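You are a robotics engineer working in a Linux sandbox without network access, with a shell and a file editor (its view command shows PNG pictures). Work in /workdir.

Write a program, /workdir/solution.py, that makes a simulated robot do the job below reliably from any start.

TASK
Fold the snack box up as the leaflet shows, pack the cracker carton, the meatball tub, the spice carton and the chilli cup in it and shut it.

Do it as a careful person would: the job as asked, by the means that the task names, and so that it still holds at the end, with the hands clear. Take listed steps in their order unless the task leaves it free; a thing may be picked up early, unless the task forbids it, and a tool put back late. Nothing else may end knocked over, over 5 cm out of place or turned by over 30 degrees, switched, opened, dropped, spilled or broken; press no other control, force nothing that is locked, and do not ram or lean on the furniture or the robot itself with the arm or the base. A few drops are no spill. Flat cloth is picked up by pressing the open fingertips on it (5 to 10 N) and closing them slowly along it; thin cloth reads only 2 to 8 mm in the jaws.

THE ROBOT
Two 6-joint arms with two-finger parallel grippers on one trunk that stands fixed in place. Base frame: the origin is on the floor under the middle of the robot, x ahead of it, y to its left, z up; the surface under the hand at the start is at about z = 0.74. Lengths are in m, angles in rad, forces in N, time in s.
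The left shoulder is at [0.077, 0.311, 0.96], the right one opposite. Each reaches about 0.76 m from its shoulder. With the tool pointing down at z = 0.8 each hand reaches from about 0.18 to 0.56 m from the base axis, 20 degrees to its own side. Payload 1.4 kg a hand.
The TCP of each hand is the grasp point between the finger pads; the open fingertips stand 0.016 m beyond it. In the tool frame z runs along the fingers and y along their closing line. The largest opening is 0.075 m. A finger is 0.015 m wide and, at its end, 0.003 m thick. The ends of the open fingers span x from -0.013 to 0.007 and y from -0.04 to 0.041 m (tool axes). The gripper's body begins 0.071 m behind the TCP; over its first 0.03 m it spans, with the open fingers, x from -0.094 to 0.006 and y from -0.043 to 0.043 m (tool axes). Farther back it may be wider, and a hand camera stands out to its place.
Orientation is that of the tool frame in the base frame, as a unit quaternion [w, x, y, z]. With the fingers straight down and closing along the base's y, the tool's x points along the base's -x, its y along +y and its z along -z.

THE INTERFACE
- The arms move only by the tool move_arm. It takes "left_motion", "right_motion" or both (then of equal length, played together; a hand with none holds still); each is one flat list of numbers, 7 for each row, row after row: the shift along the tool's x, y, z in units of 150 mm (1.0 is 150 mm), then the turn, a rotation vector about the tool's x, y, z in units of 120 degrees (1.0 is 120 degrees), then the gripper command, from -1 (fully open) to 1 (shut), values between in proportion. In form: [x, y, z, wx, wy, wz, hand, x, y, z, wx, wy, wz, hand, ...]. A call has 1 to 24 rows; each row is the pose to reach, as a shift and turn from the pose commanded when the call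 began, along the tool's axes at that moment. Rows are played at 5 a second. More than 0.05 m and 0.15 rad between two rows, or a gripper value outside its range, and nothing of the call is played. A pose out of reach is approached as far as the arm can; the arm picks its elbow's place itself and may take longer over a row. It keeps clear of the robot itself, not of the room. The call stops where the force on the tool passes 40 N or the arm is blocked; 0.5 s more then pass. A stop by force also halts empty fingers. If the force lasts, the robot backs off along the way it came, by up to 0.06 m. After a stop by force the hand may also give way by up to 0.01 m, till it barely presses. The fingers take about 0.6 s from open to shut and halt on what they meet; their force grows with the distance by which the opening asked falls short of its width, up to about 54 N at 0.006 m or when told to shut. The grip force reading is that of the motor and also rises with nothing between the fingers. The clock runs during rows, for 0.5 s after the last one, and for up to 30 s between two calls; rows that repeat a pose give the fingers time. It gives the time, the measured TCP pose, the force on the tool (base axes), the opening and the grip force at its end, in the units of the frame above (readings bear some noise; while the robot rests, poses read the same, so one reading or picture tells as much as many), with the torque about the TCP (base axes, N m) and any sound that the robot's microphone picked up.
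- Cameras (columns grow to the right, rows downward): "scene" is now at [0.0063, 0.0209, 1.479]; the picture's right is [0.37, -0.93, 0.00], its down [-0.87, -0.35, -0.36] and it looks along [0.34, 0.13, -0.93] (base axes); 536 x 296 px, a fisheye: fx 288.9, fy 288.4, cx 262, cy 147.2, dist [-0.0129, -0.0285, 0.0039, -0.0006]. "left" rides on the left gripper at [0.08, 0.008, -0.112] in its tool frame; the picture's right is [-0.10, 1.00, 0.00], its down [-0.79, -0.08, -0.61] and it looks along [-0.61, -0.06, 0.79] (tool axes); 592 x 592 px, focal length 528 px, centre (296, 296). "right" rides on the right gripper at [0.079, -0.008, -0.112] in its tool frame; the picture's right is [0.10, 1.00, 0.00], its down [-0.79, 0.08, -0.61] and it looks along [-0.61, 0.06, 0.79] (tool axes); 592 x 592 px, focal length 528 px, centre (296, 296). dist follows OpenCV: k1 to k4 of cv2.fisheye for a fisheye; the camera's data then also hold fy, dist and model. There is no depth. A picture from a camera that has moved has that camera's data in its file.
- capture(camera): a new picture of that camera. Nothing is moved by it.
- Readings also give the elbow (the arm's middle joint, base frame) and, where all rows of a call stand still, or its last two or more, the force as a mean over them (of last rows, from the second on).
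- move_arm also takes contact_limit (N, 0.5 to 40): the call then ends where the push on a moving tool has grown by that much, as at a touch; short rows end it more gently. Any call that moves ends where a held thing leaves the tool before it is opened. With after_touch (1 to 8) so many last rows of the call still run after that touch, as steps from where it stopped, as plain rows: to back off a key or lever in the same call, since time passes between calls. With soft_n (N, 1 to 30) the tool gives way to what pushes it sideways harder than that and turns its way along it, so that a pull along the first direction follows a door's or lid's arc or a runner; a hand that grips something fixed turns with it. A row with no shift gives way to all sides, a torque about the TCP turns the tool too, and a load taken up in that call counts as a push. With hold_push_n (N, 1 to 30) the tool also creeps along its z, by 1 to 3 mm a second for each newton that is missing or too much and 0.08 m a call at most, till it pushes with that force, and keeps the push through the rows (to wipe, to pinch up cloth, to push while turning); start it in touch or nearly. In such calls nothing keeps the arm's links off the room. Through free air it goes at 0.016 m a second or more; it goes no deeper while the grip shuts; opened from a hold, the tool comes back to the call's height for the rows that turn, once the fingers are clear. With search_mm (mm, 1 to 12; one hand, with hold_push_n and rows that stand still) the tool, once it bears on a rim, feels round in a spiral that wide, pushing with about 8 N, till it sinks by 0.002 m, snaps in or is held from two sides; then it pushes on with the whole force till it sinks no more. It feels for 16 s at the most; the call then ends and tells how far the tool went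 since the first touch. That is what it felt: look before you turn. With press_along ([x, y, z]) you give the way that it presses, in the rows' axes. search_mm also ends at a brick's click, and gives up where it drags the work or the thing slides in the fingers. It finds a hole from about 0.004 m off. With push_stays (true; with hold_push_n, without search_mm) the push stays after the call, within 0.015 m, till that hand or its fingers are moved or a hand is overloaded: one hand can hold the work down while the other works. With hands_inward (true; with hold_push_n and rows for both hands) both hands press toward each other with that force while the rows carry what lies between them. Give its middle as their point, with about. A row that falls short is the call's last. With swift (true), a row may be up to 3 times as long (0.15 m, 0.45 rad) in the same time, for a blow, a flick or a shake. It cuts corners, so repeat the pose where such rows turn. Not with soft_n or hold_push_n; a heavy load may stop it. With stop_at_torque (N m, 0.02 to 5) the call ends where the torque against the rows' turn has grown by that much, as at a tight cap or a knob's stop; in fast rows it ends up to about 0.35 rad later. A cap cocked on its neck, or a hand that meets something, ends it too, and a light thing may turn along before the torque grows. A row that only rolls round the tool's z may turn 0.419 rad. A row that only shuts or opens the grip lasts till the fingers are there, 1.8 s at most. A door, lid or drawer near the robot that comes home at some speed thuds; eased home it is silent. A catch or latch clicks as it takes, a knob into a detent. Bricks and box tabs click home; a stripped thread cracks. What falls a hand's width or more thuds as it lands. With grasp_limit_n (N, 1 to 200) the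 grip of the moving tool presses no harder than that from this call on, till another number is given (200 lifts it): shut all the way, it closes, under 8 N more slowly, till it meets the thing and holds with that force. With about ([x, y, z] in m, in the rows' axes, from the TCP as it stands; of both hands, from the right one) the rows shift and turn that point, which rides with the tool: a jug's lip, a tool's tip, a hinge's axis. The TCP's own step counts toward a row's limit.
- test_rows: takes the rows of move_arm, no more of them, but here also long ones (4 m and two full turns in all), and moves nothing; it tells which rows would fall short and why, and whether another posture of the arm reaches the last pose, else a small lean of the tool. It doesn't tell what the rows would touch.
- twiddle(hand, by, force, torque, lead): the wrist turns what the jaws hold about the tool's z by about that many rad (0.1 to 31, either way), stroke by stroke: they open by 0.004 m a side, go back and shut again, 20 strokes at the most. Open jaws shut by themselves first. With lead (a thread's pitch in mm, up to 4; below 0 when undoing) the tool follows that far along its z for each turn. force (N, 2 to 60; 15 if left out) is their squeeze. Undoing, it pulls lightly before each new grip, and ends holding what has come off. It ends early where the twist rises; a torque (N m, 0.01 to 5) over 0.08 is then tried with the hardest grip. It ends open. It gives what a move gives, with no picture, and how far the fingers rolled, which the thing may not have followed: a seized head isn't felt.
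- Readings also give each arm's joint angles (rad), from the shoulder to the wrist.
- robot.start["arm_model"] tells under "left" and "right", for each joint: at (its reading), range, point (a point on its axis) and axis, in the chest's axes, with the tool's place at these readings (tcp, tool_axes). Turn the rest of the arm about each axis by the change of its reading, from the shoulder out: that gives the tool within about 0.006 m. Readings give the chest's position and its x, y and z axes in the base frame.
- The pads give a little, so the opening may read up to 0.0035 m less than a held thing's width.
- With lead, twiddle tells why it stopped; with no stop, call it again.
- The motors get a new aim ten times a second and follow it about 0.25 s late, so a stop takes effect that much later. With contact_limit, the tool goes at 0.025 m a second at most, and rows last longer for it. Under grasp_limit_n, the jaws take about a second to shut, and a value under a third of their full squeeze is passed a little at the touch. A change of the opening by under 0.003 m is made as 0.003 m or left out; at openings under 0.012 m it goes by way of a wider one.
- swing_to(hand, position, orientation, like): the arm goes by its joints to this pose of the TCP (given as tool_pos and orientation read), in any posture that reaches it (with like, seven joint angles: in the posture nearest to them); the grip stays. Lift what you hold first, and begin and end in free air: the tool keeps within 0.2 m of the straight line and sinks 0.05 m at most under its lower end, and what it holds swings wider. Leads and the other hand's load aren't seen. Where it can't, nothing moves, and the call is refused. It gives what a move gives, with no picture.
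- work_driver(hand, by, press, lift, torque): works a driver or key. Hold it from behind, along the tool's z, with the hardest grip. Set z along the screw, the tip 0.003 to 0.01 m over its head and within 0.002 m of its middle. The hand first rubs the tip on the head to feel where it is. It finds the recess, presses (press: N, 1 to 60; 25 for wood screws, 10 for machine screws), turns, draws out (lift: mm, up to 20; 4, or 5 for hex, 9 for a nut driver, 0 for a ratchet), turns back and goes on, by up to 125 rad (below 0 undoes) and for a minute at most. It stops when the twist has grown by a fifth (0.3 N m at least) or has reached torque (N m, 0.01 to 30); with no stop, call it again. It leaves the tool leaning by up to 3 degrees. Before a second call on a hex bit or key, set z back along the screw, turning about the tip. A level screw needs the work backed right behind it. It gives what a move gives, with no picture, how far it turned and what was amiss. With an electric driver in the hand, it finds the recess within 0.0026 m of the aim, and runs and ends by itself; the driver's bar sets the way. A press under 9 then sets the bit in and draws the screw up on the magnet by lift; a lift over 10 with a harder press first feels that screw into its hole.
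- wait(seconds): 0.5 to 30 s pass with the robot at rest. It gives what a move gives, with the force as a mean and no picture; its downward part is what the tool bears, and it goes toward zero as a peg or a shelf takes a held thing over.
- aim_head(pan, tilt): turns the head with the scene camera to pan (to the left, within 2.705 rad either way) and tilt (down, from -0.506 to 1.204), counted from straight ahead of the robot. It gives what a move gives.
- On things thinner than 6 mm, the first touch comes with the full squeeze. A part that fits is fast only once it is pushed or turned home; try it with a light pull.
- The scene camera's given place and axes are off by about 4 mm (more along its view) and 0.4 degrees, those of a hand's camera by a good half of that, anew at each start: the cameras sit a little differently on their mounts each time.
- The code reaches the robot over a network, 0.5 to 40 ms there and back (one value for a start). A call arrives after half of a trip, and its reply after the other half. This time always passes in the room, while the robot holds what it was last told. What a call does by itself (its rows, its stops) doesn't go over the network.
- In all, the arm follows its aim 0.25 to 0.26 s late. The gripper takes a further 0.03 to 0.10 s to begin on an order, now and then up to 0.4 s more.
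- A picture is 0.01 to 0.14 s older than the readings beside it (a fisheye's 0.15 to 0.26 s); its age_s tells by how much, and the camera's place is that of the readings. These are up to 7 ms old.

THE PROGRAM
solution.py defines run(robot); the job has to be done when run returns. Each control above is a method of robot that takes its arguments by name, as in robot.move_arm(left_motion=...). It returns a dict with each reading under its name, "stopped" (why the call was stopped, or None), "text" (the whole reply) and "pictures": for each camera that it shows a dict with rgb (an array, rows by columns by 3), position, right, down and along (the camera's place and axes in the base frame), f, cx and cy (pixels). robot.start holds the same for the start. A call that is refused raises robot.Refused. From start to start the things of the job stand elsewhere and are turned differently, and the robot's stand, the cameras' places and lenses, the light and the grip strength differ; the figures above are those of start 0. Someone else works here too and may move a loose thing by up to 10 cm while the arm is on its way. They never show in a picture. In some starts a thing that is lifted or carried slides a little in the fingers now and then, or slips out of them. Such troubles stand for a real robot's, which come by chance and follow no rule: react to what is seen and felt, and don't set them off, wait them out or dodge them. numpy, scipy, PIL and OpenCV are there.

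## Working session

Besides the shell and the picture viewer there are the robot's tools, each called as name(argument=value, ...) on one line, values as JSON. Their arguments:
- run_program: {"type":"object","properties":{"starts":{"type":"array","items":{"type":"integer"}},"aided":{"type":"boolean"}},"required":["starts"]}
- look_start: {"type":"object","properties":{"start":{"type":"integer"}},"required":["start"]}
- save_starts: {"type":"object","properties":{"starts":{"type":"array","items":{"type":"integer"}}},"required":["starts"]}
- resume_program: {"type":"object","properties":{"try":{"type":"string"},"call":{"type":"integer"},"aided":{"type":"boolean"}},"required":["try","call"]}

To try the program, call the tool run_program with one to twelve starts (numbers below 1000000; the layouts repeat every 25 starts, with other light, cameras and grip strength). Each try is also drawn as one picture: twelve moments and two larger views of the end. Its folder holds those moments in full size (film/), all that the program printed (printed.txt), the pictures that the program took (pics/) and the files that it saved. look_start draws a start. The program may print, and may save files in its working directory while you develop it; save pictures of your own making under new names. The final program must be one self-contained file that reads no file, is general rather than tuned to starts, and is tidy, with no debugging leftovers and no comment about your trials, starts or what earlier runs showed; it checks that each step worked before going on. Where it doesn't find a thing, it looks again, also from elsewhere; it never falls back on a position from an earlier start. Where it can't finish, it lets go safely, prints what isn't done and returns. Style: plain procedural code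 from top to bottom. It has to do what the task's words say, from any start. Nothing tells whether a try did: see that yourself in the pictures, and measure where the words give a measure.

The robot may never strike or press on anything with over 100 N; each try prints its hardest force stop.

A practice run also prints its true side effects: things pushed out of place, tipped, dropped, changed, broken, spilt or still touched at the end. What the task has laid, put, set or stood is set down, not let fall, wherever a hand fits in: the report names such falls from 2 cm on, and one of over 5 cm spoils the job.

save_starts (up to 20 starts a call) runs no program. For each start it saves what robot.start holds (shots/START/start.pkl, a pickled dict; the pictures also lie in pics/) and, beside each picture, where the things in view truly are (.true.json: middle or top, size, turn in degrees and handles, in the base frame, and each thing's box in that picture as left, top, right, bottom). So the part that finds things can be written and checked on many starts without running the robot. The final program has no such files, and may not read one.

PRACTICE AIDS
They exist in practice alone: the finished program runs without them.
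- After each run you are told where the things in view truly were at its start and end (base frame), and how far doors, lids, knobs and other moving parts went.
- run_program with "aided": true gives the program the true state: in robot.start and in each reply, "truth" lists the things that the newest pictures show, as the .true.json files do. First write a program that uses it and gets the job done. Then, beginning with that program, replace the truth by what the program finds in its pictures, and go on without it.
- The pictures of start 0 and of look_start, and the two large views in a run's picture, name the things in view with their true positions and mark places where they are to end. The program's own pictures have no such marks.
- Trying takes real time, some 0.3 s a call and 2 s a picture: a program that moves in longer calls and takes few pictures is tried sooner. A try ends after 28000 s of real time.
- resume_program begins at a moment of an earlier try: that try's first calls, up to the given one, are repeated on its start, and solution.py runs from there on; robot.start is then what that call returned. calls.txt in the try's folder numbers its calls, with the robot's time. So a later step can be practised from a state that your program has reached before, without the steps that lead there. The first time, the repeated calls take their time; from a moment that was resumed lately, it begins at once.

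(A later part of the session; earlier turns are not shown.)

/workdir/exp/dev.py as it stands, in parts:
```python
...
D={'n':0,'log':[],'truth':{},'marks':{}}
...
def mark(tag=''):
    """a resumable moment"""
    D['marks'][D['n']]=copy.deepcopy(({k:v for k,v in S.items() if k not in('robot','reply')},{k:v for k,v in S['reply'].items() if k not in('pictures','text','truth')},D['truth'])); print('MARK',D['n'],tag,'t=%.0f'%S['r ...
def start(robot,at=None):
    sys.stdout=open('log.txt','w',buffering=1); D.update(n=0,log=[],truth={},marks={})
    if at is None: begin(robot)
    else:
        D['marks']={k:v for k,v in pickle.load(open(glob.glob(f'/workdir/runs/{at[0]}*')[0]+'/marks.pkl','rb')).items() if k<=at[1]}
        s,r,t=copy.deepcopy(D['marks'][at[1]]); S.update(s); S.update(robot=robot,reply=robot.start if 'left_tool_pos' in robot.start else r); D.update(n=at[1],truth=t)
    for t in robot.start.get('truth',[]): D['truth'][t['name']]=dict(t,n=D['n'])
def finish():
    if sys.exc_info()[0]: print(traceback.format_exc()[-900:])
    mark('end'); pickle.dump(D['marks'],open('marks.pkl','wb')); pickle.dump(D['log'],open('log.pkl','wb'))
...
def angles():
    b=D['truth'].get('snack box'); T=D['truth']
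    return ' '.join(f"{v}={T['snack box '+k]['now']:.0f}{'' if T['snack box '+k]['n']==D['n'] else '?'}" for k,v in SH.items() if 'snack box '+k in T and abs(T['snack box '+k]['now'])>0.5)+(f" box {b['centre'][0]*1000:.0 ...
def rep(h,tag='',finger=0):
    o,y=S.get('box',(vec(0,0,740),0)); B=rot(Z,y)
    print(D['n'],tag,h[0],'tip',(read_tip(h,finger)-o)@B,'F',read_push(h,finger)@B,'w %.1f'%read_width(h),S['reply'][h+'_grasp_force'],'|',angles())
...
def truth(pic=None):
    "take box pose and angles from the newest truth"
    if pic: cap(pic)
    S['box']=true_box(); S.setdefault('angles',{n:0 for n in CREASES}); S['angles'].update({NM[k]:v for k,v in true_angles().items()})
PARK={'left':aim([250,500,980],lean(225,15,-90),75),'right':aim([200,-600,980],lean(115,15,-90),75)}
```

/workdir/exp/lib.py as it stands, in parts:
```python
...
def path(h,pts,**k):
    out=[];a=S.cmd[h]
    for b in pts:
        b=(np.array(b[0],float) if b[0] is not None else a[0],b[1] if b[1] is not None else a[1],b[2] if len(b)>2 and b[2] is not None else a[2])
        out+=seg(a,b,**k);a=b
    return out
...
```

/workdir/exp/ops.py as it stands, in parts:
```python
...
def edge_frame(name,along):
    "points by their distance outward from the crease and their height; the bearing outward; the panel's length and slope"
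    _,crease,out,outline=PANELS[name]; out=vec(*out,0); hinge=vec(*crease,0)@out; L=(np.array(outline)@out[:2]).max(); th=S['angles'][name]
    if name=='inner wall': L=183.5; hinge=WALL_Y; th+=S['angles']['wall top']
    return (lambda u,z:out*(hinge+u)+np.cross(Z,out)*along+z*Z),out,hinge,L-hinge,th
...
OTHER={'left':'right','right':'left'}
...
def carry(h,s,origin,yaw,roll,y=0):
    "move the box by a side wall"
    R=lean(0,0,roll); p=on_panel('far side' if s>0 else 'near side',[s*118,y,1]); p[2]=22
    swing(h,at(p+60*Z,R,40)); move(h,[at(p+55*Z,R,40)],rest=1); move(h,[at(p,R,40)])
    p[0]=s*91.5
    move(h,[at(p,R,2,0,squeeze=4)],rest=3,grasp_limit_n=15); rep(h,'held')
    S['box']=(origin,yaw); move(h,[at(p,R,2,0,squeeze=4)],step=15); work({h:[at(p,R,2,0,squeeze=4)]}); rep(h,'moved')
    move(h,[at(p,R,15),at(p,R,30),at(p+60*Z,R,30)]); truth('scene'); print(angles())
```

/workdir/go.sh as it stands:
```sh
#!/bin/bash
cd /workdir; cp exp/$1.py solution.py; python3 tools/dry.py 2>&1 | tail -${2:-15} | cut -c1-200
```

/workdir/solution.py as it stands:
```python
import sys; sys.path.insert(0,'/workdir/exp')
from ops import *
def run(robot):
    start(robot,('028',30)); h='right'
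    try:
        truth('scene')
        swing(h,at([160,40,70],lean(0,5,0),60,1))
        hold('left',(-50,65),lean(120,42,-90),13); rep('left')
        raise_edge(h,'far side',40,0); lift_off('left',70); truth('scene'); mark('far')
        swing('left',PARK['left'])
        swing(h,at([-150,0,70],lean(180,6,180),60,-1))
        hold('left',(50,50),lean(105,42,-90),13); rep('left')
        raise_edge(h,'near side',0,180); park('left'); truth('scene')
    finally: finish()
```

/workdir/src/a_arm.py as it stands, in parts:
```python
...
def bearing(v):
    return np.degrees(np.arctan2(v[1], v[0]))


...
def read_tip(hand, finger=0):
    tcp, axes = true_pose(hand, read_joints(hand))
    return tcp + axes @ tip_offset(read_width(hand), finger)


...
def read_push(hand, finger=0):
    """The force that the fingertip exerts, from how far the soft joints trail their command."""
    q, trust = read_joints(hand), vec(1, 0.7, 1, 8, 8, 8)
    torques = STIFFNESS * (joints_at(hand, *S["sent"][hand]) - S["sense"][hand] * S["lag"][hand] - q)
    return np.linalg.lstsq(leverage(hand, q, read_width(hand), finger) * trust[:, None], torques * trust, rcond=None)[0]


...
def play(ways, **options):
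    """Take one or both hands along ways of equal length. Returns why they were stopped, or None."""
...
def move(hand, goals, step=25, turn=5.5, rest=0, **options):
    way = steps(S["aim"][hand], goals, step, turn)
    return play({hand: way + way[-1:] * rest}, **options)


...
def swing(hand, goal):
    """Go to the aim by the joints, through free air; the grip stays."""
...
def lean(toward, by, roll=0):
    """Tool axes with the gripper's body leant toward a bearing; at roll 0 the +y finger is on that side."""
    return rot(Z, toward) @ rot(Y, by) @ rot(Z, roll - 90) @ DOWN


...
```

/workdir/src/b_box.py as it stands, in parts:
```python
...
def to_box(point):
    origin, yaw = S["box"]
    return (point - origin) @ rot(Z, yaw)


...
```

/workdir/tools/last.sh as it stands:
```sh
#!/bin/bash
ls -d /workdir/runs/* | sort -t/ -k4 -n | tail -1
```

```bash
cd /workdir && cat tools/lg.sh; tools/lg.sh
```

```text
#!/bin/bash
cat $(/workdir/tools/last.sh)/log.txt | sed 's/[A-Za-z]*=-\?[0-9]*? //g; s/ t0//; s/ r tip//; s/  */ /g' | cut -c1-${1:-220}
35 l tip [-54.6 67.3 2. ] F [ 1.5 -1.4 -13.9] w 0.0 33.3 | box 386 -235 1 y0
37 edge [135.8 40.3 -0.7] F [-6.8 -0.1 -0.2] w 62.7 3.8 | box 385 -235 1 y0
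38 miss 3.8 [136.4 39.3 3.9] F [-6.7 -0.2 0.2] w 62.7 3.7 | Sf=4 box 385 -235 1 y0
39 miss 6.0 [134.7 36.7 7.1] F [-7.5 0.2 2.3] w 62.8 4.1 | Sf=8 box 384 -237 1 y-1
40 miss 4.6 [133. 36.6 15. ] F [-8.5 0.6 3.3] w 62.8 4.8 | Sf=16 box 383 -237 1 y-1
41 miss 5.8 [130.4 36.5 18.9] F [-8.8 0.7 2.7] w 62.8 4.6 | Sf=22 box 383 -237 1 y-1
42 miss 4.7 [126.3 35.8 26.3] F [-8.6 0.9 0.7] w 62.8 3.9 | Sf=32 box 382 -237 0 y-1
51 miss 2.8 [105.7 38.1 37.5] F [ 0.2 -0.2 -0.3] w 61.9 0.1 | Sf=10 box 385 -240 0 y-1
57 miss 1.0 [62.1 41. 24.8] F [-0.2 -0.2 0.8] w 61.9 0.1 | Sf=10 box 385 -240 0 y-1
rest Sf=10 box 385 -240 0 y-1
MARK 61 far t=73
66 l tip [47.1 52.3 1.8] F [ 0.3 -0.7 -11.7] w 0.0 33.0 | Sf=10 box 385 -240 0 y-1
68 edge [-121.8 -1.5 2.5] F [ 5.9 1.5 -4.5] w 62.4 2.2 | Sn=1 Sf=10 box 401 -238 0 y0
72 miss 21.6 [-74.2 3.1 19.1] F [-1. -2.4 6.7] w 61.9 0.0 | Sn=1 Sf=10 box 402 -238 0 y0
76 miss 31.6 [-71. 1.6 26.9] F [-0.9 -1.6 5.1] w 61.9 0.0 | Sn=1 Sf=10 box 402 -238 0 y0
80 miss 33.4 [-76.7 0.2 29.9] F [-0.3 -0.7 2.7] w 61.9 0.1 | Sn=1 Sf=10 box 402 -239 0 y0
84 miss 37.6 [-76.1 -0.7 34.6] F [-0.2 -1.3 3.1] w 61.9 0.0 | Sn=1 Sf=10 box 402 -239 0 y0
88 miss 40.6 [-74.6 -2.1 38.6] F [-0.5 -1.4 3.3] w 61.9 0.1 | Sn=1 Sf=10 box 402 -239 0 y0
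96 miss 3.6 [-106.1 -1.9 41.3] F [ 0.2 -0.3 0.2] w 61.9 0.0 | Sn=1 Sf=10 box 402 -241 0 y0
102 miss 0.9 [-62.9 -0.4 25. ] F [-0.2 -0.3 0.8] w 61.9 0.1 | Sn=1 Sf=10 box 402 -241 0 y0
rest Sn=1 Sf=10 box 402 -241 0 y0
MARK 107 end t=118
```

```bash
cd /workdir && python3 tools/tips.py 042 right 36 52 1; python3 tools/tips.py 042 right 66 72 -1; cat tools/tips.py
```

```text
36 move r tip [150.1  41.4  11.2] F [ 0.8  1.5 -5. ] w 61.9 0.1 |  box 386 -235 0 y0 t0
37 move r tip [136.8  40.3  -0.7] F [-6.2  0.7 -2.5] w 62.7 3.8 |  box 385 -235 1 y0 t0
38 move r tip [137.4  39.3   3.9] F [-6.8  0.1  0.8] w 62.7 3.7 | Sf=4 box 385 -235 1 y0 t0
39 move r tip [136.   41.1   7.1] F [-7.5  0.6  0.6] w 62.8 4.1 | Sf=8 box 384 -237 1 y-1 t0
40 move r tip [135.3  40.9  15. ] F [-8.6  1.6  1.7] w 62.8 4.8 | Sf=16 box 383 -237 1 y-1 t0
41 move r tip [132.7  40.8  18.9] F [-9.   1.7  1.1] w 62.8 4.6 | Sf=22 box 383 -237 1 y-1 t0
42 move r tip [129.7  40.1  26.3] F [-8.8  1.9 -0.9] w 62.8 3.9 | Sf=32 box 382 -237 0 y-1 t0
43 move r tip [63.3 48.7 26.1] F [-1.1  1.4 -1. ] w 61.9 0.0 | Sf=10 box 384 -239 0 y-1 t0
44 move r tip [81.7 42.4 25.7] F [ 0.3  0.7 -2.5] w 61.9 0.0 | Sf=10 box 385 -240 0 y-1 t0
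45 move r tip [98.2 45.6 25.1] F [ 0.2  1.1 -2.7] w 61.9 0.0 | Sf=10 box 385 -240 0 y-1 t0
46 move r tip [99.  42.4 24.2] F [ 0.3  0.7 -2.7] w 61.9 0.0 | Sf=10 box 385 -240 0 y-1 t0
47 move r tip [101.5  45.   25.8] F [ 0.3  0.9 -0.8] w 61.9 0.1 | Sf=10 box 385 -240 0 y-1 t0
48 move r tip [94.8 41.9 27.7] F [-0.  -0.   0.7] w 61.9 0.1 | Sf=10 box 385 -240 0 y-1 t0
49 move r tip [94.1 42.8 29.2] F [ 0.1  0.6 -0.2] w 61.9 0.1 | Sf=10 box 385 -240 0 y-1 t0
50 move r tip [98.1 45.3 30.8] F [ 0.4  0.6 -1.3] w 61.9 0.2 | Sf=10 box 385 -240 0 y-1 t0
51 move r tip [105.9  44.9  37.5] F [ 0.7  0.9 -2.3] w 61.9 0.1 | Sf=10 box 385 -240 0 y-1 t0
52 move r tip [101.1  44.3  36.7] F [ 1.   0.9 -2.7] w 61.9 0.0 | Sf=10 box 385 -240 0 y-1 t0
66 move r tip [-151.3    1.2   70.1] F [ 0.5  1.4 -4.7] w 61.9 0.0 | Sf=10 box 385 -240 0 y-1 t0
67 move r tip [-150.    -0.3    8.8] F [ 0.4  1.7 -6.5] w 61.9 0.0 | Sf=10 box 385 -240 0 y-1 t0
68 move r tip [-137.8   -1.3    2.5] F [ 6.1  2.8 -8.2] w 62.4 2.2 | Sn=1 Sf=10 box 401 -238 0 y0 t0
69 move r tip [-116.8    3.2   12.5] F [ 1.8  1.6 -2.9] w 61.9 0.1 | Sn=1 Sf=10 box 402 -238 0 y0 t0
70 move r tip [-98.2   4.5  17.2] F [ 1.5  1.3 -4.2] w 61.9 0.1 | Sn=1 Sf=10 box 402 -238 0 y0 t0
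71 move r tip [-91.2   2.4  19.1] F [ 1.3  0.6 -2.7] w 61.9 0.0 | Sn=1 Sf=10 box 402 -238 0 y0 t0
72 move r tip [-91.1   2.4  19.1] F [ 1.2  0.6 -2.6] w 61.9 0.0 | Sn=1 Sf=10 box 402 -238 0 y0 t0
"""tips.py run hand first last: tip, push per call from log.pkl"""
import sys; sys.path.insert(0,'/workdir/exp')
from dev import *
d=glob.glob('/workdir/runs/'+sys.argv[1]+'*')[0]; L=pickle.load(open(d+'/log.pkl','rb')); M=pickle.load(open(d+'/marks.pkl','rb')); S.update(M[max(M)][0]); h=sys.argv[2]
for e,nx in zip(L,L[1:]):
    if int(sys.argv[3])<=e['n']<=int(sys.argv[4]) and 'left_tool_pos' in e:
        S['reply']=e; S['sent']=nx['sent0']; D['truth']=e['truth']; D['n']=e['n']; S['box']=true_box(); rep(h,e['name'][:4],int(sys.argv[5]) if len(sys.argv)>5 else 0)
```

View /workdir/runs/042_start4/film.png

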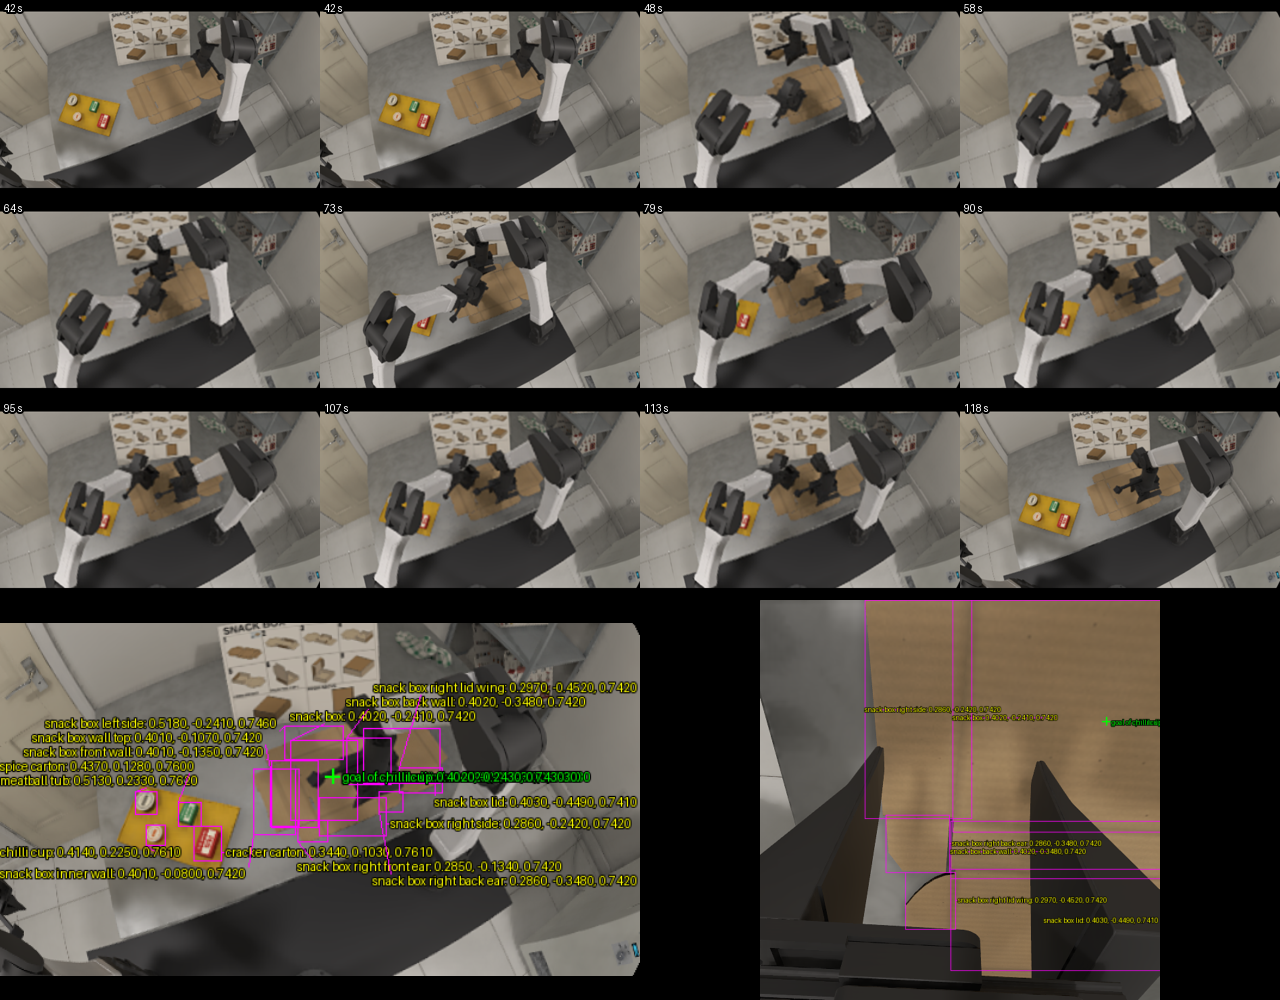

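```bash
cd /workdir && cat > exp/g7.py <<'EOF'
import sys; sys.path.insert(0,'/workdir/exp')
from ops import *
def trial(h,name,along,roll,N,tilt,Fd,w=62,top=11):
    truth()
    pt,out,hinge,L,th=edge_frame(name,along); az=bearing(out); f=1 if roll==0 else -1; o=OTHER[h]
    R=lean(az,tilt,roll); e=L; H=dict(S['aim'][o]); H['tip']=read_tip(o); H['tip'][2]=742; B=rot(Z,S['box'][1])
    H['force']=H['force']*[0,0,1]
    hold=lambda n:dict(H,force=H['force']+B@out*n*0.6)
    move(h,[at(pt(e+6,12),R,w,f)],rest=1)
    move(h,[at(pt(e+6,-1),R,w,f),at(pt(e+6,0),R,w,f,(0,0,-Fd))],step=5); z0=read_tip(h,f)[2]-740
    ns=[N*k/3 for k in(1,2,3)]
    play({h:[at(pt(e,0),R,w,f,-Fd*Z-n*out) for n in ns],o:[hold(n) for n in ns]}); truth()
    p=to_box(read_tip(h,f)); s='N %d tilt %d Fd %d z0 %.1f | u %.1f z %.1f F %s'%(N,tilt,Fd,z0,p@out-hinge-L,p[2],read_push(h,f)@B)
    pt,out,hinge,L,th=edge_frame(name,along)
    for z in(0,2.5,5,7.5,10):
        play({h:[at(pt(e,z),R,w,f,-N*out)],o:[hold(N)]}); truth(); p=to_box(read_tip(h,f))
        s+=' | %.1f %.1f a%.0f'%(p@out-hinge-L,p[2],S['angles'][name])
        if p@out-hinge-L<-12 or S['angles'][name]>11: break
    print(D['n'],s)
    z=max(p[2],3)
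    play({h:[at(pt(e,z),R,w,f,-N*out/2),at(pt(e+3,z+2),R,w,f),at(pt(e+8,12),R,w,f)],o:[hold(N/2),hold(0),hold(0)]})
def run(robot):
    start(robot,('042',61)); h='right'
    try:
        truth('scene')
        swing('left',PARK['left'])
        swing(h,at([-150,0,70],lean(180,6,180),60,-1))
        hold('left',(50,50),lean(105,42,-90),13); rep('left'); mark('held')
        for tilt in(2,8,15):
            for N in(3,5,7): trial(h,'near side',0,180,N,tilt,3)
        print(angles())
    finally: finish()
EOF
./go.sh g7 5
```

```text
call 108 ['run:30', 'trial:9'] row 0 right body 4 .. row 1 right body 4
call 109 ['run:30', 'trial:10'] row 0 right body -2 .. row 3 right body -2
call 110 ['run:30', 'trial:12'] row 0 left unreachable [0.1 0.3 0.7] q=[-0.9  0.5  3.3 -0.3  1.2 -2.3] .. row 3 left unreachable [0.  0.3 0.7] q=[-1.8  0.3  3.2  0.1  1.7 -3.1]
call 111 ['run:30', 'trial:16'] row 0 left unreachable [0.  0.3 0.7] q=[-1.8  0.3  3.2  0.2  1.7 -3.1]
call 112 ['run:30', 'trial:21'] row 0 left unreachable [0.  0.3 0.7] q=[-1.8  0.3  3.2  0.2  1.7  3.1] .. row 2 left unreachable [0.1 0.3 0.7] q=[-1.8  0.3  3.2  0.2  1.6  3.1]
```

resume_program(try="runs/042_start4", call=61, aided=true)

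```text
start 4: the program ran to its end; ended at 155 s after 78 calls; force stops 0; side effects: none; picture: runs/043_start4/film.png
truly, at the start (base frame, m): snack box middle [0.392, -0.187, 0.741], turned -180.0 degrees; cracker carton middle [0.344, 0.103, 0.761], turned 144.0 degrees; snack box inside top [0.392, -0.189, 0.743], turned -180.0 degrees; meatball tub middle [0.513, 0.233, 0.762], turned 144.0 degrees; spice carton middle [0.437, 0.128, 0.76], turned 144.0 degrees; chilli cup middle [0.414, 0.225, 0.761], turned 144.0 degrees; snack box right front ear middle [0.275, -0.08, 0.741], turned to -0.0 degrees (shut 90.0, open 0.0); snack box right side middle [0.275, -0.187, 0.741], turned to 0.0 degrees (shut 90.0, open 0.0); goods board middle [0.426, 0.173, 0.746], turned 144.0 degrees; snack box front wall middle [0.391, -0.081, 0.741], turned to -0.0 degrees (shut 90.0, open 0.0); snack box wall top middle [0.391, -0.053, 0.741], turned to -0.0 degrees (shut 90.0, open 0.0); snack box inner wall middle [0.391, -0.025, 0.741], turned to -0.0 degrees (shut 90.0, open 0.0); snack box right back ear middle [0.276, -0.293, 0.741], turned to 0.0 degrees (shut 90.0, open 0.0); snack box back wall middle [0.392, -0.293, 0.741], turned to -0.0 degrees (shut 90.0, open 0.0); snack box left front ear middle [0.507, -0.079, 0.741], turned to -0.0 degrees (shut 90.0, open 0.0); snack box left side middle [0.508, -0.186, 0.741], turned to 0.0 degrees (shut 90.0, open 0.0)
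truly, at the end (base frame, m): snack box middle [0.471, -0.247, 0.742], turned 176.0 degrees; cracker carton middle [0.344, 0.103, 0.761], turned 144.0 degrees; snack box inside top [0.471, -0.249, 0.743], turned 176.0 degrees; meatball tub middle [0.513, 0.233, 0.762], turned 144.0 degrees; snack box front wall middle [0.479, -0.141, 0.742], turned to 0.0 degrees (shut 90.0, open 0.0); snack box right side middle [0.355, -0.239, 0.742], turned to 1.1 degrees (shut 90.0, open 0.0); snack box wall top middle [0.481, -0.113, 0.742], turned to 0.0 degrees (shut 90.0, open 0.0); snack box inner wall middle [0.482, -0.086, 0.742], turned to -0.0 degrees (shut 90.0, open 0.0); snack box right back ear middle [0.348, -0.344, 0.742], turned to 0.0 degrees (shut 90.0, open 0.0); snack box left side middle [0.586, -0.255, 0.746], turned to 10.2 degrees (shut 90.0, open 0.0); snack box right front ear middle [0.363, -0.132, 0.742], turned to -0.0 degrees (shut 90.0, open 0.0); snack box back wall middle [0.463, -0.353, 0.742], turned to -0.0 degrees (shut 90.0, open 0.0); snack box left back ear middle [0.579, -0.361, 0.747], turned to 1.7 degrees (shut 90.0, open 0.0); snack box right lid wing middle [0.35, -0.449, 0.742], turned to 0.0 degrees (shut 90.0, open 0.0); snack box leaflet middle [0.708, -0.282, 0.873], turned -98.0 degrees; snack box lid middle [0.456, -0.454, 0.741], turned to 0.0 degrees (shut 90.0, open 0.0)
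truly, parts that move: snack box right front ear turns from 90 (shut) to 0 (open) degrees: -0 at the start, -0 to -0 on the way, -0 at the end; snack box right side turns from 90 (shut) to 0 (open) degrees: 0 at the start, 0 to 4 on the way, 1.1 at the end; snack box front wall turns from 90 (shut) to 0 (open) degrees: -0 at the start, -0 to -0 on the way, 0 at the end; snack box wall top turns from 90 (shut) to 0 (open) degrees: -0 at the start, -0 to 0.1 on the way, 0 at the end; snack box inner wall turns from 90 (shut) to 0 (open) degrees: -0 at the start, -0 to -0 on the way, -0 at the end; snack box right back ear turns from 90 (shut) to 0 (open) degrees: 0 at the start, 0 to 0 on the way, 0 at the end; snack box back wall turns from 90 (shut) to 0 (open) degrees: -0 at the start, -0.1 to -0 on the way, -0 at the end; snack box left front ear turns from 90 (shut) to 0 (open) degrees: -0 at the start, -0.3 to -0 on the way, -0.3 at the end
```

```bash
cd /workdir && tools/lg.sh
```

```text
67 l tip [45.7 51.2 2.2] F [ 0.8 -1. -12.1] w 0.0 33.3 | Sf=10 box 385 -240 0 y-1
MARK 67 held t=82
 >> 71 stopped in row 1 (left hand): the arm was blocked (hand on something outside); the commanded pose is now the measured one
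 >> 73 stopped in row 1 (left hand): the arm was blocked (hand on something outside); the commanded pose is now the measured one
 >> 74 stopped in row 3 (left hand): the arm was blocked (hand on something outside); the commanded pose is now the measured one
74 N 3 tilt 2 Fd 3 z0 1.2 | u 4.4 z 1.8 F [ 3.7 1.5 -7.7] | -0.3 1.5 a0 | -2.5 2.2 a0 | 2.2 3.8 a1 | -33.6 13.0 a1
 >> 75 stopped in row 5 (left hand): the arm was blocked (hand on something outside); the commanded pose is now the measured one
81 N 5 tilt 2 Fd 3 z0 1.4 | u -3.2 z 0.2 F [ 4.6 0.6 -4.2] | -1.4 2.1 a2 | -0.7 4.2 a4 | -45.3 13.2 a1
 >> 85 stopped in row 3 (left hand): the arm was blocked (hand on something outside); the commanded pose is now the measured one
 >> 86 left hand out of reach, approached as far as the arm can: row 2 (row 2: the arm would meet the other arm; short by 0.02 m and 0.07 rad)
 >> 86 right hand out of reach, approached as far as the arm can: row 2 (row 2: the arm would meet the other arm; short by 0.012 m and 0.035 rad)
 >> 87 right hand out of reach, approached as far as the arm can: row 1 (row 1: the arm would meet the other arm; short by 0.028 m and 0.0 rad)
89 N 7 tilt 2 Fd 3 z0 0.7 | u 0.2 z 0.8 F [0. 0. 0.] | -1.7 3.2 a2 | -1.9 3.2 a2 | -1.5 4.7 a1 | -19.8 8.3 a1
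98 N 3 tilt 8 Fd 3 z0 -0.1 | u 45.7 z -0.6 F [ 3.8 -3.6 12.7] | 45.3 -0.2 a1 | 45.3 0.0 a1 | 15.5 3.1 a1 | 14.4 4.0 a1 | 13.9 6.3 a1
107 N 5 tilt 8 Fd 3 z0 0.2 | u 42.4 z -0.4 F [ 4.9 -3.5 13. ] | 36.7 0.4 a1 | -4.4 5.3 a1 | -6.6 7.0 a1 | -7.7 9.5 a1 | -7.2 11.2 a1
113 N 7 tilt 8 Fd 3 z0 -0.2 | u 42.7 z -0.5 F [ 7.1 -3.3 12.6] | 42.3 -0.1 a1 | -24.8 12.7 a1
122 N 3 tilt 15 Fd 3 z0 0.5 | u 44.9 z -0.2 F [ 4.2 -1. 1. ] | 44.2 0.2 a1 | 44.2 0.7 a1 | 44.2 0.8 a1 | 25.1 3.9 a1 | 13.3 8.9 a1
131 N 5 tilt 15 Fd 3 z0 0.3 | u 42.1 z 0.0 F [ 5.4 -1.1 1.7] | 41.7 0.4 a1 | 41.7 0.7 a1 | 41.8 1.1 a1 | -0.6 11.8 a1 | -5.4 15.2 a1
138 N 7 tilt 15 Fd 3 z0 0.5 | u 39.7 z 0.0 F [ 6.9 -1.4 2.4] | 39.3 0.7 a1 | 39.4 0.9 a1 | -20.8 17.5 a1
Sn=1 Sf=10 Ebf=2 box 471 -247 1 y-4
MARK 139 end t=155
```

```bash
cd /workdir && cat > exp/g7.py <<'EOF'
import sys; sys.path.insert(0,'/workdir/exp')
from ops import *
def trial(h,name,along,roll,N,tilt,Fd,w=62,top=11):
    truth()
    pt,out,hinge,L,th=edge_frame(name,along); az=bearing(out); f=1 if roll==0 else -1; o=OTHER[h]
    R=lean(az,tilt,roll); e=L; B=rot(Z,S['box'][1])
    move(h,[at(pt(e+6,12),R,w,f)],rest=1)
    move(h,[at(pt(e+6,-1),R,w,f),at(pt(e+6,0),R,w,f,(0,0,-Fd))],step=5); z0=read_tip(h,f)[2]-740
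    ns=[N*k/3 for k in(1,2,3)]
    play({h:[at(pt(e,0),R,w,f,-Fd*Z-n*out) for n in ns]}); truth()
    p=to_box(read_tip(h,f)); s='N %.1f tilt %d Fd %d z0 %.1f | u %.1f z %.1f F %s'%(N,tilt,Fd,z0,p@out-hinge-L,p[2],read_push(h,f)@B)
    pt,out,hinge,L,th=edge_frame(name,along)
    for z in(0,2,4,6,8,10):
        play({h:[at(pt(e,z),R,w,f,-N*out)]}); truth(); p=to_box(read_tip(h,f))
        s+=' | %.1f %.1f a%.0f'%(p@out-hinge-L,p[2],S['angles'][name])
        if p@out-hinge-L<-9 or S['angles'][name]>10: break
    print(D['n'],s,'box %.0f'%S['box'][0][0])
    z=max(p[2],3)
    play({h:[at(pt(e,z),R,w,f,-N*out/2),at(pt(e+3,z+2),R,w,f),at(pt(e+8,12),R,w,f)]})
def run(robot):
    start(robot,('043',67)); h='right'
    try:
        for tilt in(1,7,14):
            for N in(2.5,4,5): trial(h,'near side',0,180,N,tilt,2)
        print(angles())
    finally: finish()
EOF
./go.sh g7 5
```

```text
call 104 ['run:24', 'trial:8'] row 0 right body -1 .. row 3 right body 1
call 107 ['run:24', 'trial:19'] row 1 right body 2 .. row 2 right body 0
call 108 ['run:24', 'trial:7'] row 0 right body 3 .. row 1 right body 3
call 109 ['run:24', 'trial:8'] row 0 right body -1 .. row 3 right body 1
call 112 ['run:24', 'trial:19'] row 1 right body 2 .. row 2 right body -3
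```

resume_program(try="runs/043_start4", call=67, aided=true)

```text
start 4: the program ran to its end; ended at 153 s after 75 calls; force stops 0; side effects: snack box is still touched; picture: runs/044_start4/film.png
truly, at the start (base frame, m): snack box middle [0.392, -0.187, 0.741], turned -180.0 degrees; cracker carton middle [0.344, 0.103, 0.761], turned 144.0 degrees; snack box inside top [0.392, -0.189, 0.743], turned -180.0 degrees; meatball tub middle [0.513, 0.233, 0.762], turned 144.0 degrees; spice carton middle [0.437, 0.128, 0.76], turned 144.0 degrees; chilli cup middle [0.414, 0.225, 0.761], turned 144.0 degrees; snack box right front ear middle [0.275, -0.08, 0.741], turned to -0.0 degrees (shut 90.0, open 0.0); snack box right side middle [0.275, -0.187, 0.741], turned to 0.0 degrees (shut 90.0, open 0.0); goods board middle [0.426, 0.173, 0.746], turned 144.0 degrees; snack box front wall middle [0.391, -0.081, 0.741], turned to -0.0 degrees (shut 90.0, open 0.0); snack box wall top middle [0.391, -0.053, 0.741], turned to -0.0 degrees (shut 90.0, open 0.0); snack box inner wall middle [0.391, -0.025, 0.741], turned to -0.0 degrees (shut 90.0, open 0.0); snack box right back ear middle [0.276, -0.293, 0.741], turned to 0.0 degrees (shut 90.0, open 0.0); snack box back wall middle [0.392, -0.293, 0.741], turned to -0.0 degrees (shut 90.0, open 0.0); snack box left front ear middle [0.507, -0.079, 0.741], turned to -0.0 degrees (shut 90.0, open 0.0); snack box left side middle [0.508, -0.186, 0.741], turned to 0.0 degrees (shut 90.0, open 0.0)
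truly, at the end (base frame, m): snack box middle [0.403, -0.24, 0.741], turned -176.0 degrees; cracker carton middle [0.344, 0.103, 0.761], turned 144.0 degrees; snack box inside top [0.404, -0.242, 0.743], turned -176.0 degrees; snack box right side middle [0.288, -0.249, 0.742], turned to 0.1 degrees (shut 90.0, open 0.0); snack box front wall middle [0.395, -0.134, 0.742], turned to 0.0 degrees (shut 90.0, open 0.0); snack box wall top middle [0.393, -0.107, 0.742], turned to 0.1 degrees (shut 90.0, open 0.0); snack box left side middle [0.519, -0.232, 0.746], turned to 10.2 degrees (shut 90.0, open 0.0); snack box right front ear middle [0.28, -0.142, 0.742], turned to 0.0 degrees (shut 90.0, open 0.0); snack box inner wall middle [0.391, -0.079, 0.742], turned to -0.0 degrees (shut 90.0, open 0.0); snack box right back ear middle [0.296, -0.355, 0.742], turned to 0.0 degrees (shut 90.0, open 0.0); snack box back wall middle [0.412, -0.346, 0.741], turned to -0.0 degrees (shut 90.0, open 0.0); snack box left back ear middle [0.527, -0.337, 0.746], turned to 0.0 degrees (shut 90.0, open 0.0); snack box right lid wing middle [0.314, -0.458, 0.742], turned to 0.0 degrees (shut 90.0, open 0.0); snack box lid middle [0.419, -0.447, 0.741], turned to -0.0 degrees (shut 90.0, open 0.0); snack box leaflet middle [0.692, -0.283, 0.873], turned -102.0 degrees; snack box left lid wing middle [0.525, -0.442, 0.742], turned to 0.1 degrees (shut 90.0, open 0.0)
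truly, parts that move: snack box right front ear turns from 90 (shut) to 0 (open) degrees: -0 at the start, -0 to -0 on the way, 0 at the end; snack box right side turns from 90 (shut) to 0 (open) degrees: 0 at the start, 0 to 9.2 on the way, 0.1 at the end; snack box front wall turns from 90 (shut) to 0 (open) degrees: -0 at the start, -0 to -0 on the way, 0 at the end; snack box wall top turns from 90 (shut) to 0 (open) degrees: -0 at the start, -0 to 0.1 on the way, 0.1 at the end; snack box inner wall turns from 90 (shut) to 0 (open) degrees: -0 at the start, -0 to -0 on the way, -0 at the end; snack box right back ear turns from 90 (shut) to 0 (open) degrees: 0 at the start, 0 to 0 on the way, 0 at the end; snack box back wall turns from 90 (shut) to 0 (open) degrees: -0 at the start, -0 to 0.1 on the way, -0 at the end; snack box left front ear turns from 90 (shut) to 0 (open) degrees: -0 at the start, -0 to -0 on the way, 0 at the end
```

```bash
cd /workdir && tools/lg.sh
```

```text
73 N 2.5 tilt 1 Fd 2 z0 1.9 | u 4.8 z 2.7 F [ 3.2 1.4 -7.4] | 5.1 3.4 a0 | 5.2 3.4 a0 | -24.7 7.7 a0 box 385
80 N 4.0 tilt 1 Fd 2 z0 2.2 | u 3.1 z 2.7 F [ 4.6 1.4 -8.7] | 3.4 2.7 a0 | 3.3 3.1 a0 | -40.0 9.4 a0 box 385
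89 N 5.0 tilt 1 Fd 2 z0 2.4 | u -3.2 z 1.0 F [ 4.5 0.8 -4.6] | -2.9 1.5 a1 | -3.0 2.0 a1 | -2.5 4.4 a3 | -3.1 5.9 a4 | -40.8 13.6 a1 box 393
97 N 2.5 tilt 7 Fd 2 z0 1.0 | u 5.9 z 0.3 F [ 3.5 0.9 -5.7] | 6.1 0.5 a1 | -2.5 2.5 a1 | -1.7 4.5 a3 | -18.1 9.1 a1 box 394
107 N 4.0 tilt 7 Fd 2 z0 0.9 | u -2.0 z 0.9 F [ 4.1 1. -4.5] | -2.2 0.8 a1 | -2.5 1.4 a1 | -1.7 3.7 a3 | -2.2 5.8 a6 | -2.4 7.4 a8 | -2.8 8.8 a9 box 395
117 N 5.0 tilt 7 Fd 2 z0 1.2 | u -2.1 z 1.6 F [ 5.1 1.2 -6. ] | -2.4 0.9 a-0 | -2.4 2.5 a1 | -2.6 4.0 a3 | -2.3 5.8 a5 | -2.9 7.2 a6 | -2.6 9.9 a8 box 402
124 N 2.5 tilt 14 Fd 2 z0 1.3 | u 7.0 z 0.8 F [ 5.4 2. -10.8] | 6.9 1.0 a0 | -1.1 3.3 a0 | -12.7 7.4 a0 box 402
131 N 4.0 tilt 14 Fd 2 z0 1.2 | u 5.8 z 0.9 F [ 6.2 1.6 -8.6] | 5.5 1.1 a0 | -1.9 3.0 a0 | -19.5 10.3 a-0 box 403
141 N 5.0 tilt 14 Fd 2 z0 1.2 | u -1.9 z 1.5 F [ 5.8 1. -5.5] | -1.9 1.4 a-0 | -2.7 2.9 a1 | -2.5 4.0 a2 | -2.5 5.8 a4 | -2.6 8.5 a8 | -49.9 26.8 a0 box 403
Sf=10 box 403 -240 0 y4
MARK 142 end t=153
```

```bash
cd /workdir && cat > exp/g7.py <<'EOF'
import sys; sys.path.insert(0,'/workdir/exp')
from ops import *
def trial(h,name,along,roll,N,tilt,w=62,top=24):
    truth()
    pt,out,hinge,L,th=edge_frame(name,along); az=bearing(out); f=1 if roll==0 else -1; o=OTHER[h]
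    R=lean(az,tilt,roll); e=L; B=rot(Z,S['box'][1])
    def U(): truth(); p=to_box(read_tip(h,f)); return p@out-hinge-L,p[2]
    move(h,[at(pt(e+4,12),R,w,f)],rest=1)
    move(h,[at(pt(e+4,0),R,w,f)],step=4); s='N %.1f tilt %d | %.1f %.1f'%(N,tilt,*U())
    here=lambda F:aim(read_tip(h,f),B@R,w,f,B@F)
    move(h,[here(-2*Z)]); s+=' | %.1f %.1f'%U()
    for Fd in(2,1,0,-1):
        play({h:[here(-Fd*Z-n*out) for n in((N/2,N) if Fd==2 else(N,))]}); u,z0=U(); s+=' | Fd%d %.1f %.1f'%(Fd,u,z0)
        if u<0: break
    print(D['n'],s,read_push(h,f)@B); s=''
    pt,out,hinge,L,th=edge_frame(name,along); c=lambda a:np.cos(np.radians(a)); sn=lambda a:np.sin(np.radians(a))
    for a in np.arange(2,top+1,2.5):
        T=min(a/15,1)*3
        play({h:[at(pt(L*c(a)+u,z0+L*sn(a)),R,w,f,-N*(c(a)*out+sn(a)*Z)+T*(c(a)*Z-sn(a)*out)*0.7)]}); u2,z=U()
        s+=' | %.1f %.1f a%.0f F%.1f'%(u2,z,S['angles'][name],-read_push(h,f)@B@out)
        if u2<-14 : break
    print(D['n'],s,'box %.0f'%S['box'][0][0])
    p=to_box(read_tip(h,f))
    play({h:[at(p,R,w,f,-N*out/2),at(p+2*Z+3*out,R,w,f),at(pt(e+8,25),R,w,f)]}); truth(); print(angles())
    return S['angles'][name]>3
def run(robot):
    start(robot,('043',67)); h='right'
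    try:
        for N in(3,3,4,4,5,5,6,7):
            if trial(h,'near side',45,180,N,6): break
    finally: finish()
EOF
./go.sh g7 5
```

```text
(no output)
```

resume_program(try="runs/043_start4", call=67, aided=true)

```text
start 4: the program ran to its end; ended at 156 s after 85 calls; force stops 0; side effects: snack box is still touched; picture: runs/045_start4/film.png
truly, at the start (base frame, m): snack box middle [0.392, -0.187, 0.741], turned -180.0 degrees; cracker carton middle [0.344, 0.103, 0.761], turned 144.0 degrees; snack box inside top [0.392, -0.189, 0.743], turned -180.0 degrees; meatball tub middle [0.513, 0.233, 0.762], turned 144.0 degrees; spice carton middle [0.437, 0.128, 0.76], turned 144.0 degrees; chilli cup middle [0.414, 0.225, 0.761], turned 144.0 degrees; snack box right front ear middle [0.275, -0.08, 0.741], turned to -0.0 degrees (shut 90.0, open 0.0); snack box right side middle [0.275, -0.187, 0.741], turned to 0.0 degrees (shut 90.0, open 0.0); goods board middle [0.426, 0.173, 0.746], turned 144.0 degrees; snack box front wall middle [0.391, -0.081, 0.741], turned to -0.0 degrees (shut 90.0, open 0.0); snack box wall top middle [0.391, -0.053, 0.741], turned to -0.0 degrees (shut 90.0, open 0.0); snack box inner wall middle [0.391, -0.025, 0.741], turned to -0.0 degrees (shut 90.0, open 0.0); snack box right back ear middle [0.276, -0.293, 0.741], turned to 0.0 degrees (shut 90.0, open 0.0); snack box back wall middle [0.392, -0.293, 0.741], turned to -0.0 degrees (shut 90.0, open 0.0); snack box left front ear middle [0.507, -0.079, 0.741], turned to -0.0 degrees (shut 90.0, open 0.0); snack box left side middle [0.508, -0.186, 0.741], turned to 0.0 degrees (shut 90.0, open 0.0)
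truly, at the end (base frame, m): snack box middle [0.491, -0.223, 0.741], turned -125.0 degrees; cracker carton middle [0.344, 0.103, 0.761], turned 144.0 degrees; snack box inside top [0.492, -0.224, 0.743], turned -125.0 degrees; snack box front wall middle [0.404, -0.162, 0.742], turned to 0.2 degrees (shut 90.0, open 0.0); snack box right side middle [0.425, -0.318, 0.742], turned to 0.0 degrees (shut 90.0, open 0.0); snack box wall top middle [0.381, -0.146, 0.742], turned to 0.1 degrees (shut 90.0, open 0.0); snack box right back ear middle [0.512, -0.378, 0.742], turned to 0.1 degrees (shut 90.0, open 0.0); snack box left front ear middle [0.469, -0.067, 0.746], turned to 0.0 degrees (shut 90.0, open 0.0); snack box inner wall middle [0.358, -0.131, 0.742], turned to -0.0 degrees (shut 90.0, open 0.0); snack box left side middle [0.557, -0.128, 0.746], turned to 10.2 degrees (shut 90.0, open 0.0); snack box back wall middle [0.578, -0.284, 0.741], turned to -0.0 degrees (shut 90.0, open 0.0); snack box right front ear middle [0.337, -0.257, 0.742], turned to 0.1 degrees (shut 90.0, open 0.0); snack box right lid wing middle [0.603, -0.43, 0.742], turned to 0.0 degrees (shut 90.0, open 0.0); snack box left back ear middle [0.644, -0.188, 0.746], turned to 0.0 degrees (shut 90.0, open 0.0); snack box lid middle [0.661, -0.341, 0.742], turned to 0.0 degrees (shut 90.0, open 0.0); snack box left lid wing middle [0.724, -0.256, 0.742], turned to 0.1 degrees (shut 90.0, open 0.0)
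truly, parts that move: snack box right front ear turns from 90 (shut) to 0 (open) degrees: -0 at the start, -0 to 0.1 on the way, 0.1 at the end; snack box right side turns from 90 (shut) to 0 (open) degrees: 0 at the start, 0 to 12.3 on the way, 0 at the end; snack box front wall turns from 90 (shut) to 0 (open) degrees: -0 at the start, -0 to 0.8 on the way, 0.2 at the end; snack box wall top turns from 90 (shut) to 0 (open) degrees: -0 at the start, -0 to 0.1 on the way, 0.1 at the end; snack box inner wall turns from 90 (shut) to 0 (open) degrees: -0 at the start, -0 to -0 on the way, -0 at the end; snack box right back ear turns from 90 (shut) to 0 (open) degrees: 0 at the start, 0 to 0.1 on the way, 0.1 at the end; snack box back wall turns from 90 (shut) to 0 (open) degrees: -0 at the start, -0.1 to 0.1 on the way, -0 at the end; snack box left front ear turns from 90 (shut) to 0 (open) degrees: -0 at the start, -0 to -0 on the way, 0 at the end
```

```bash
cd /workdir && tools/lg.sh 300
```

```text
72 N 3.0 tilt 6 | 5.1 0.3 | 5.1 0.5 | Fd2 3.2 1.3 | Fd1 -1.6 1.0 [ 2.4 -0.1 -0.2]
76 | -1.4 1.6 a1 F2.6 | -1.8 4.8 a4 F3.0 | -2.4 6.7 a5 F3.2 | -32.8 15.2 a1 F1.0 box 386
Sn=1 Sf=10 box 386 -240 0 y-1
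81 N 3.0 tilt 6 | 6.1 0.4 | 5.9 1.1 | Fd2 -0.8 1.3 [ 2.3 0.3 -2.4]
84 | -2.1 2.4 a1 F2.8 | -1.4 5.8 a5 F3.1 | -22.8 9.8 a1 F1.1 box 390
Sn=1 Sf=10 box 389 -242 0 y2
89 N 4.0 tilt 6 | 5.3 0.5 | 5.2 0.7 | Fd2 -1.3 1.5 [ 3. -0.2 -0.9]
99 | -2.4 2.4 a2 F3.6 | -2.9 5.5 a5 F3.6 | -2.8 5.7 a6 F3.1 | -2.7 7.9 a7 F3.4 | -2.3 10.7 a9 F3.7 | -1.9 12.3 a9 F4.1 | -2.1 14.5 a9 F3.9 | -2.3 16.5 a9 F4.0 | -2.1 17.7 a9 F4.2 | -3.0 20.6 a9 F4.1 box 412
Sf=10 FW=1 box 411 -245 0 y12
104 N 4.0 tilt 6 | 5.5 -0.0 | 5.5 -0.0 | Fd2 -1.5 1.2 [ 3.2 -0.2 -2.3]
108 | -2.0 2.0 a2 F3.5 | -1.4 4.8 a4 F3.7 | -1.7 6.5 a6 F3.7 | -27.7 12.6 a0 F1.1 box 415
Sf=10 FW=1 box 415 -246 0 y15
113 N 5.0 tilt 6 | 5.6 0.0 | 5.8 0.0 | Fd2 -2.3 1.0 [ 3.5 -0.5 -0.4]
117 | -2.2 1.8 a2 F4.1 | -2.4 4.0 a4 F4.1 | -2.4 6.3 a6 F4.2 | -23.8 11.7 a0 F1.7 box 433
Sf=10 box 433 -245 0 y22
122 N 5.0 tilt 6 | 4.7 -0.1 | 4.4 0.2 | Fd2 -2.8 0.5 [ 4.1 -0.2 -2.1]
126 | -2.2 0.8 a1 F4.5 | -1.8 4.3 a4 F4.4 | -2.0 5.9 a6 F4.0 | -15.9 9.5 a0 F2.0 box 450
Sf=10 box 450 -243 0 y31
131 N 6.0 tilt 6 | 5.7 -0.3 | 5.9 -0.2 | Fd2 -2.5 0.1 [ 4.5 -0.4 -1. ]
136 | -2.0 2.2 a2 F5.0 | -2.2 4.6 a5 F5.0 | -1.9 6.2 a6 F4.5 | -12.7 9.9 a0 F3.3 | -37.7 16.1 a0 F0.2 box 475
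Sf=10 box 475 -234 0 y45
141 N 7.0 tilt 6 | 3.8 -0.9 | 4.0 -1.0 | Fd2 -2.7 -0.3 [ 5.8 -0.4 -2.5]
151 | -2.9 1.6 a2 F6.1 | -3.1 3.1 a3 F5.8 | -2.4 5.0 a6 F5.7 | -4.0 5.8 a6 F6.4 | -4.0 6.6 a7 F6.8 | -4.6 9.7 a10 F6.9 | -4.8 9.7 a10 F6.9 | -4.9 10.1 a10 F6.9 | -5.2 11.5 a12 F6.9 | -5.4 12.0 a12 F6.8 box 491
Sf=10 box 491 -223 0 y55
MARK 152 end t=156
```

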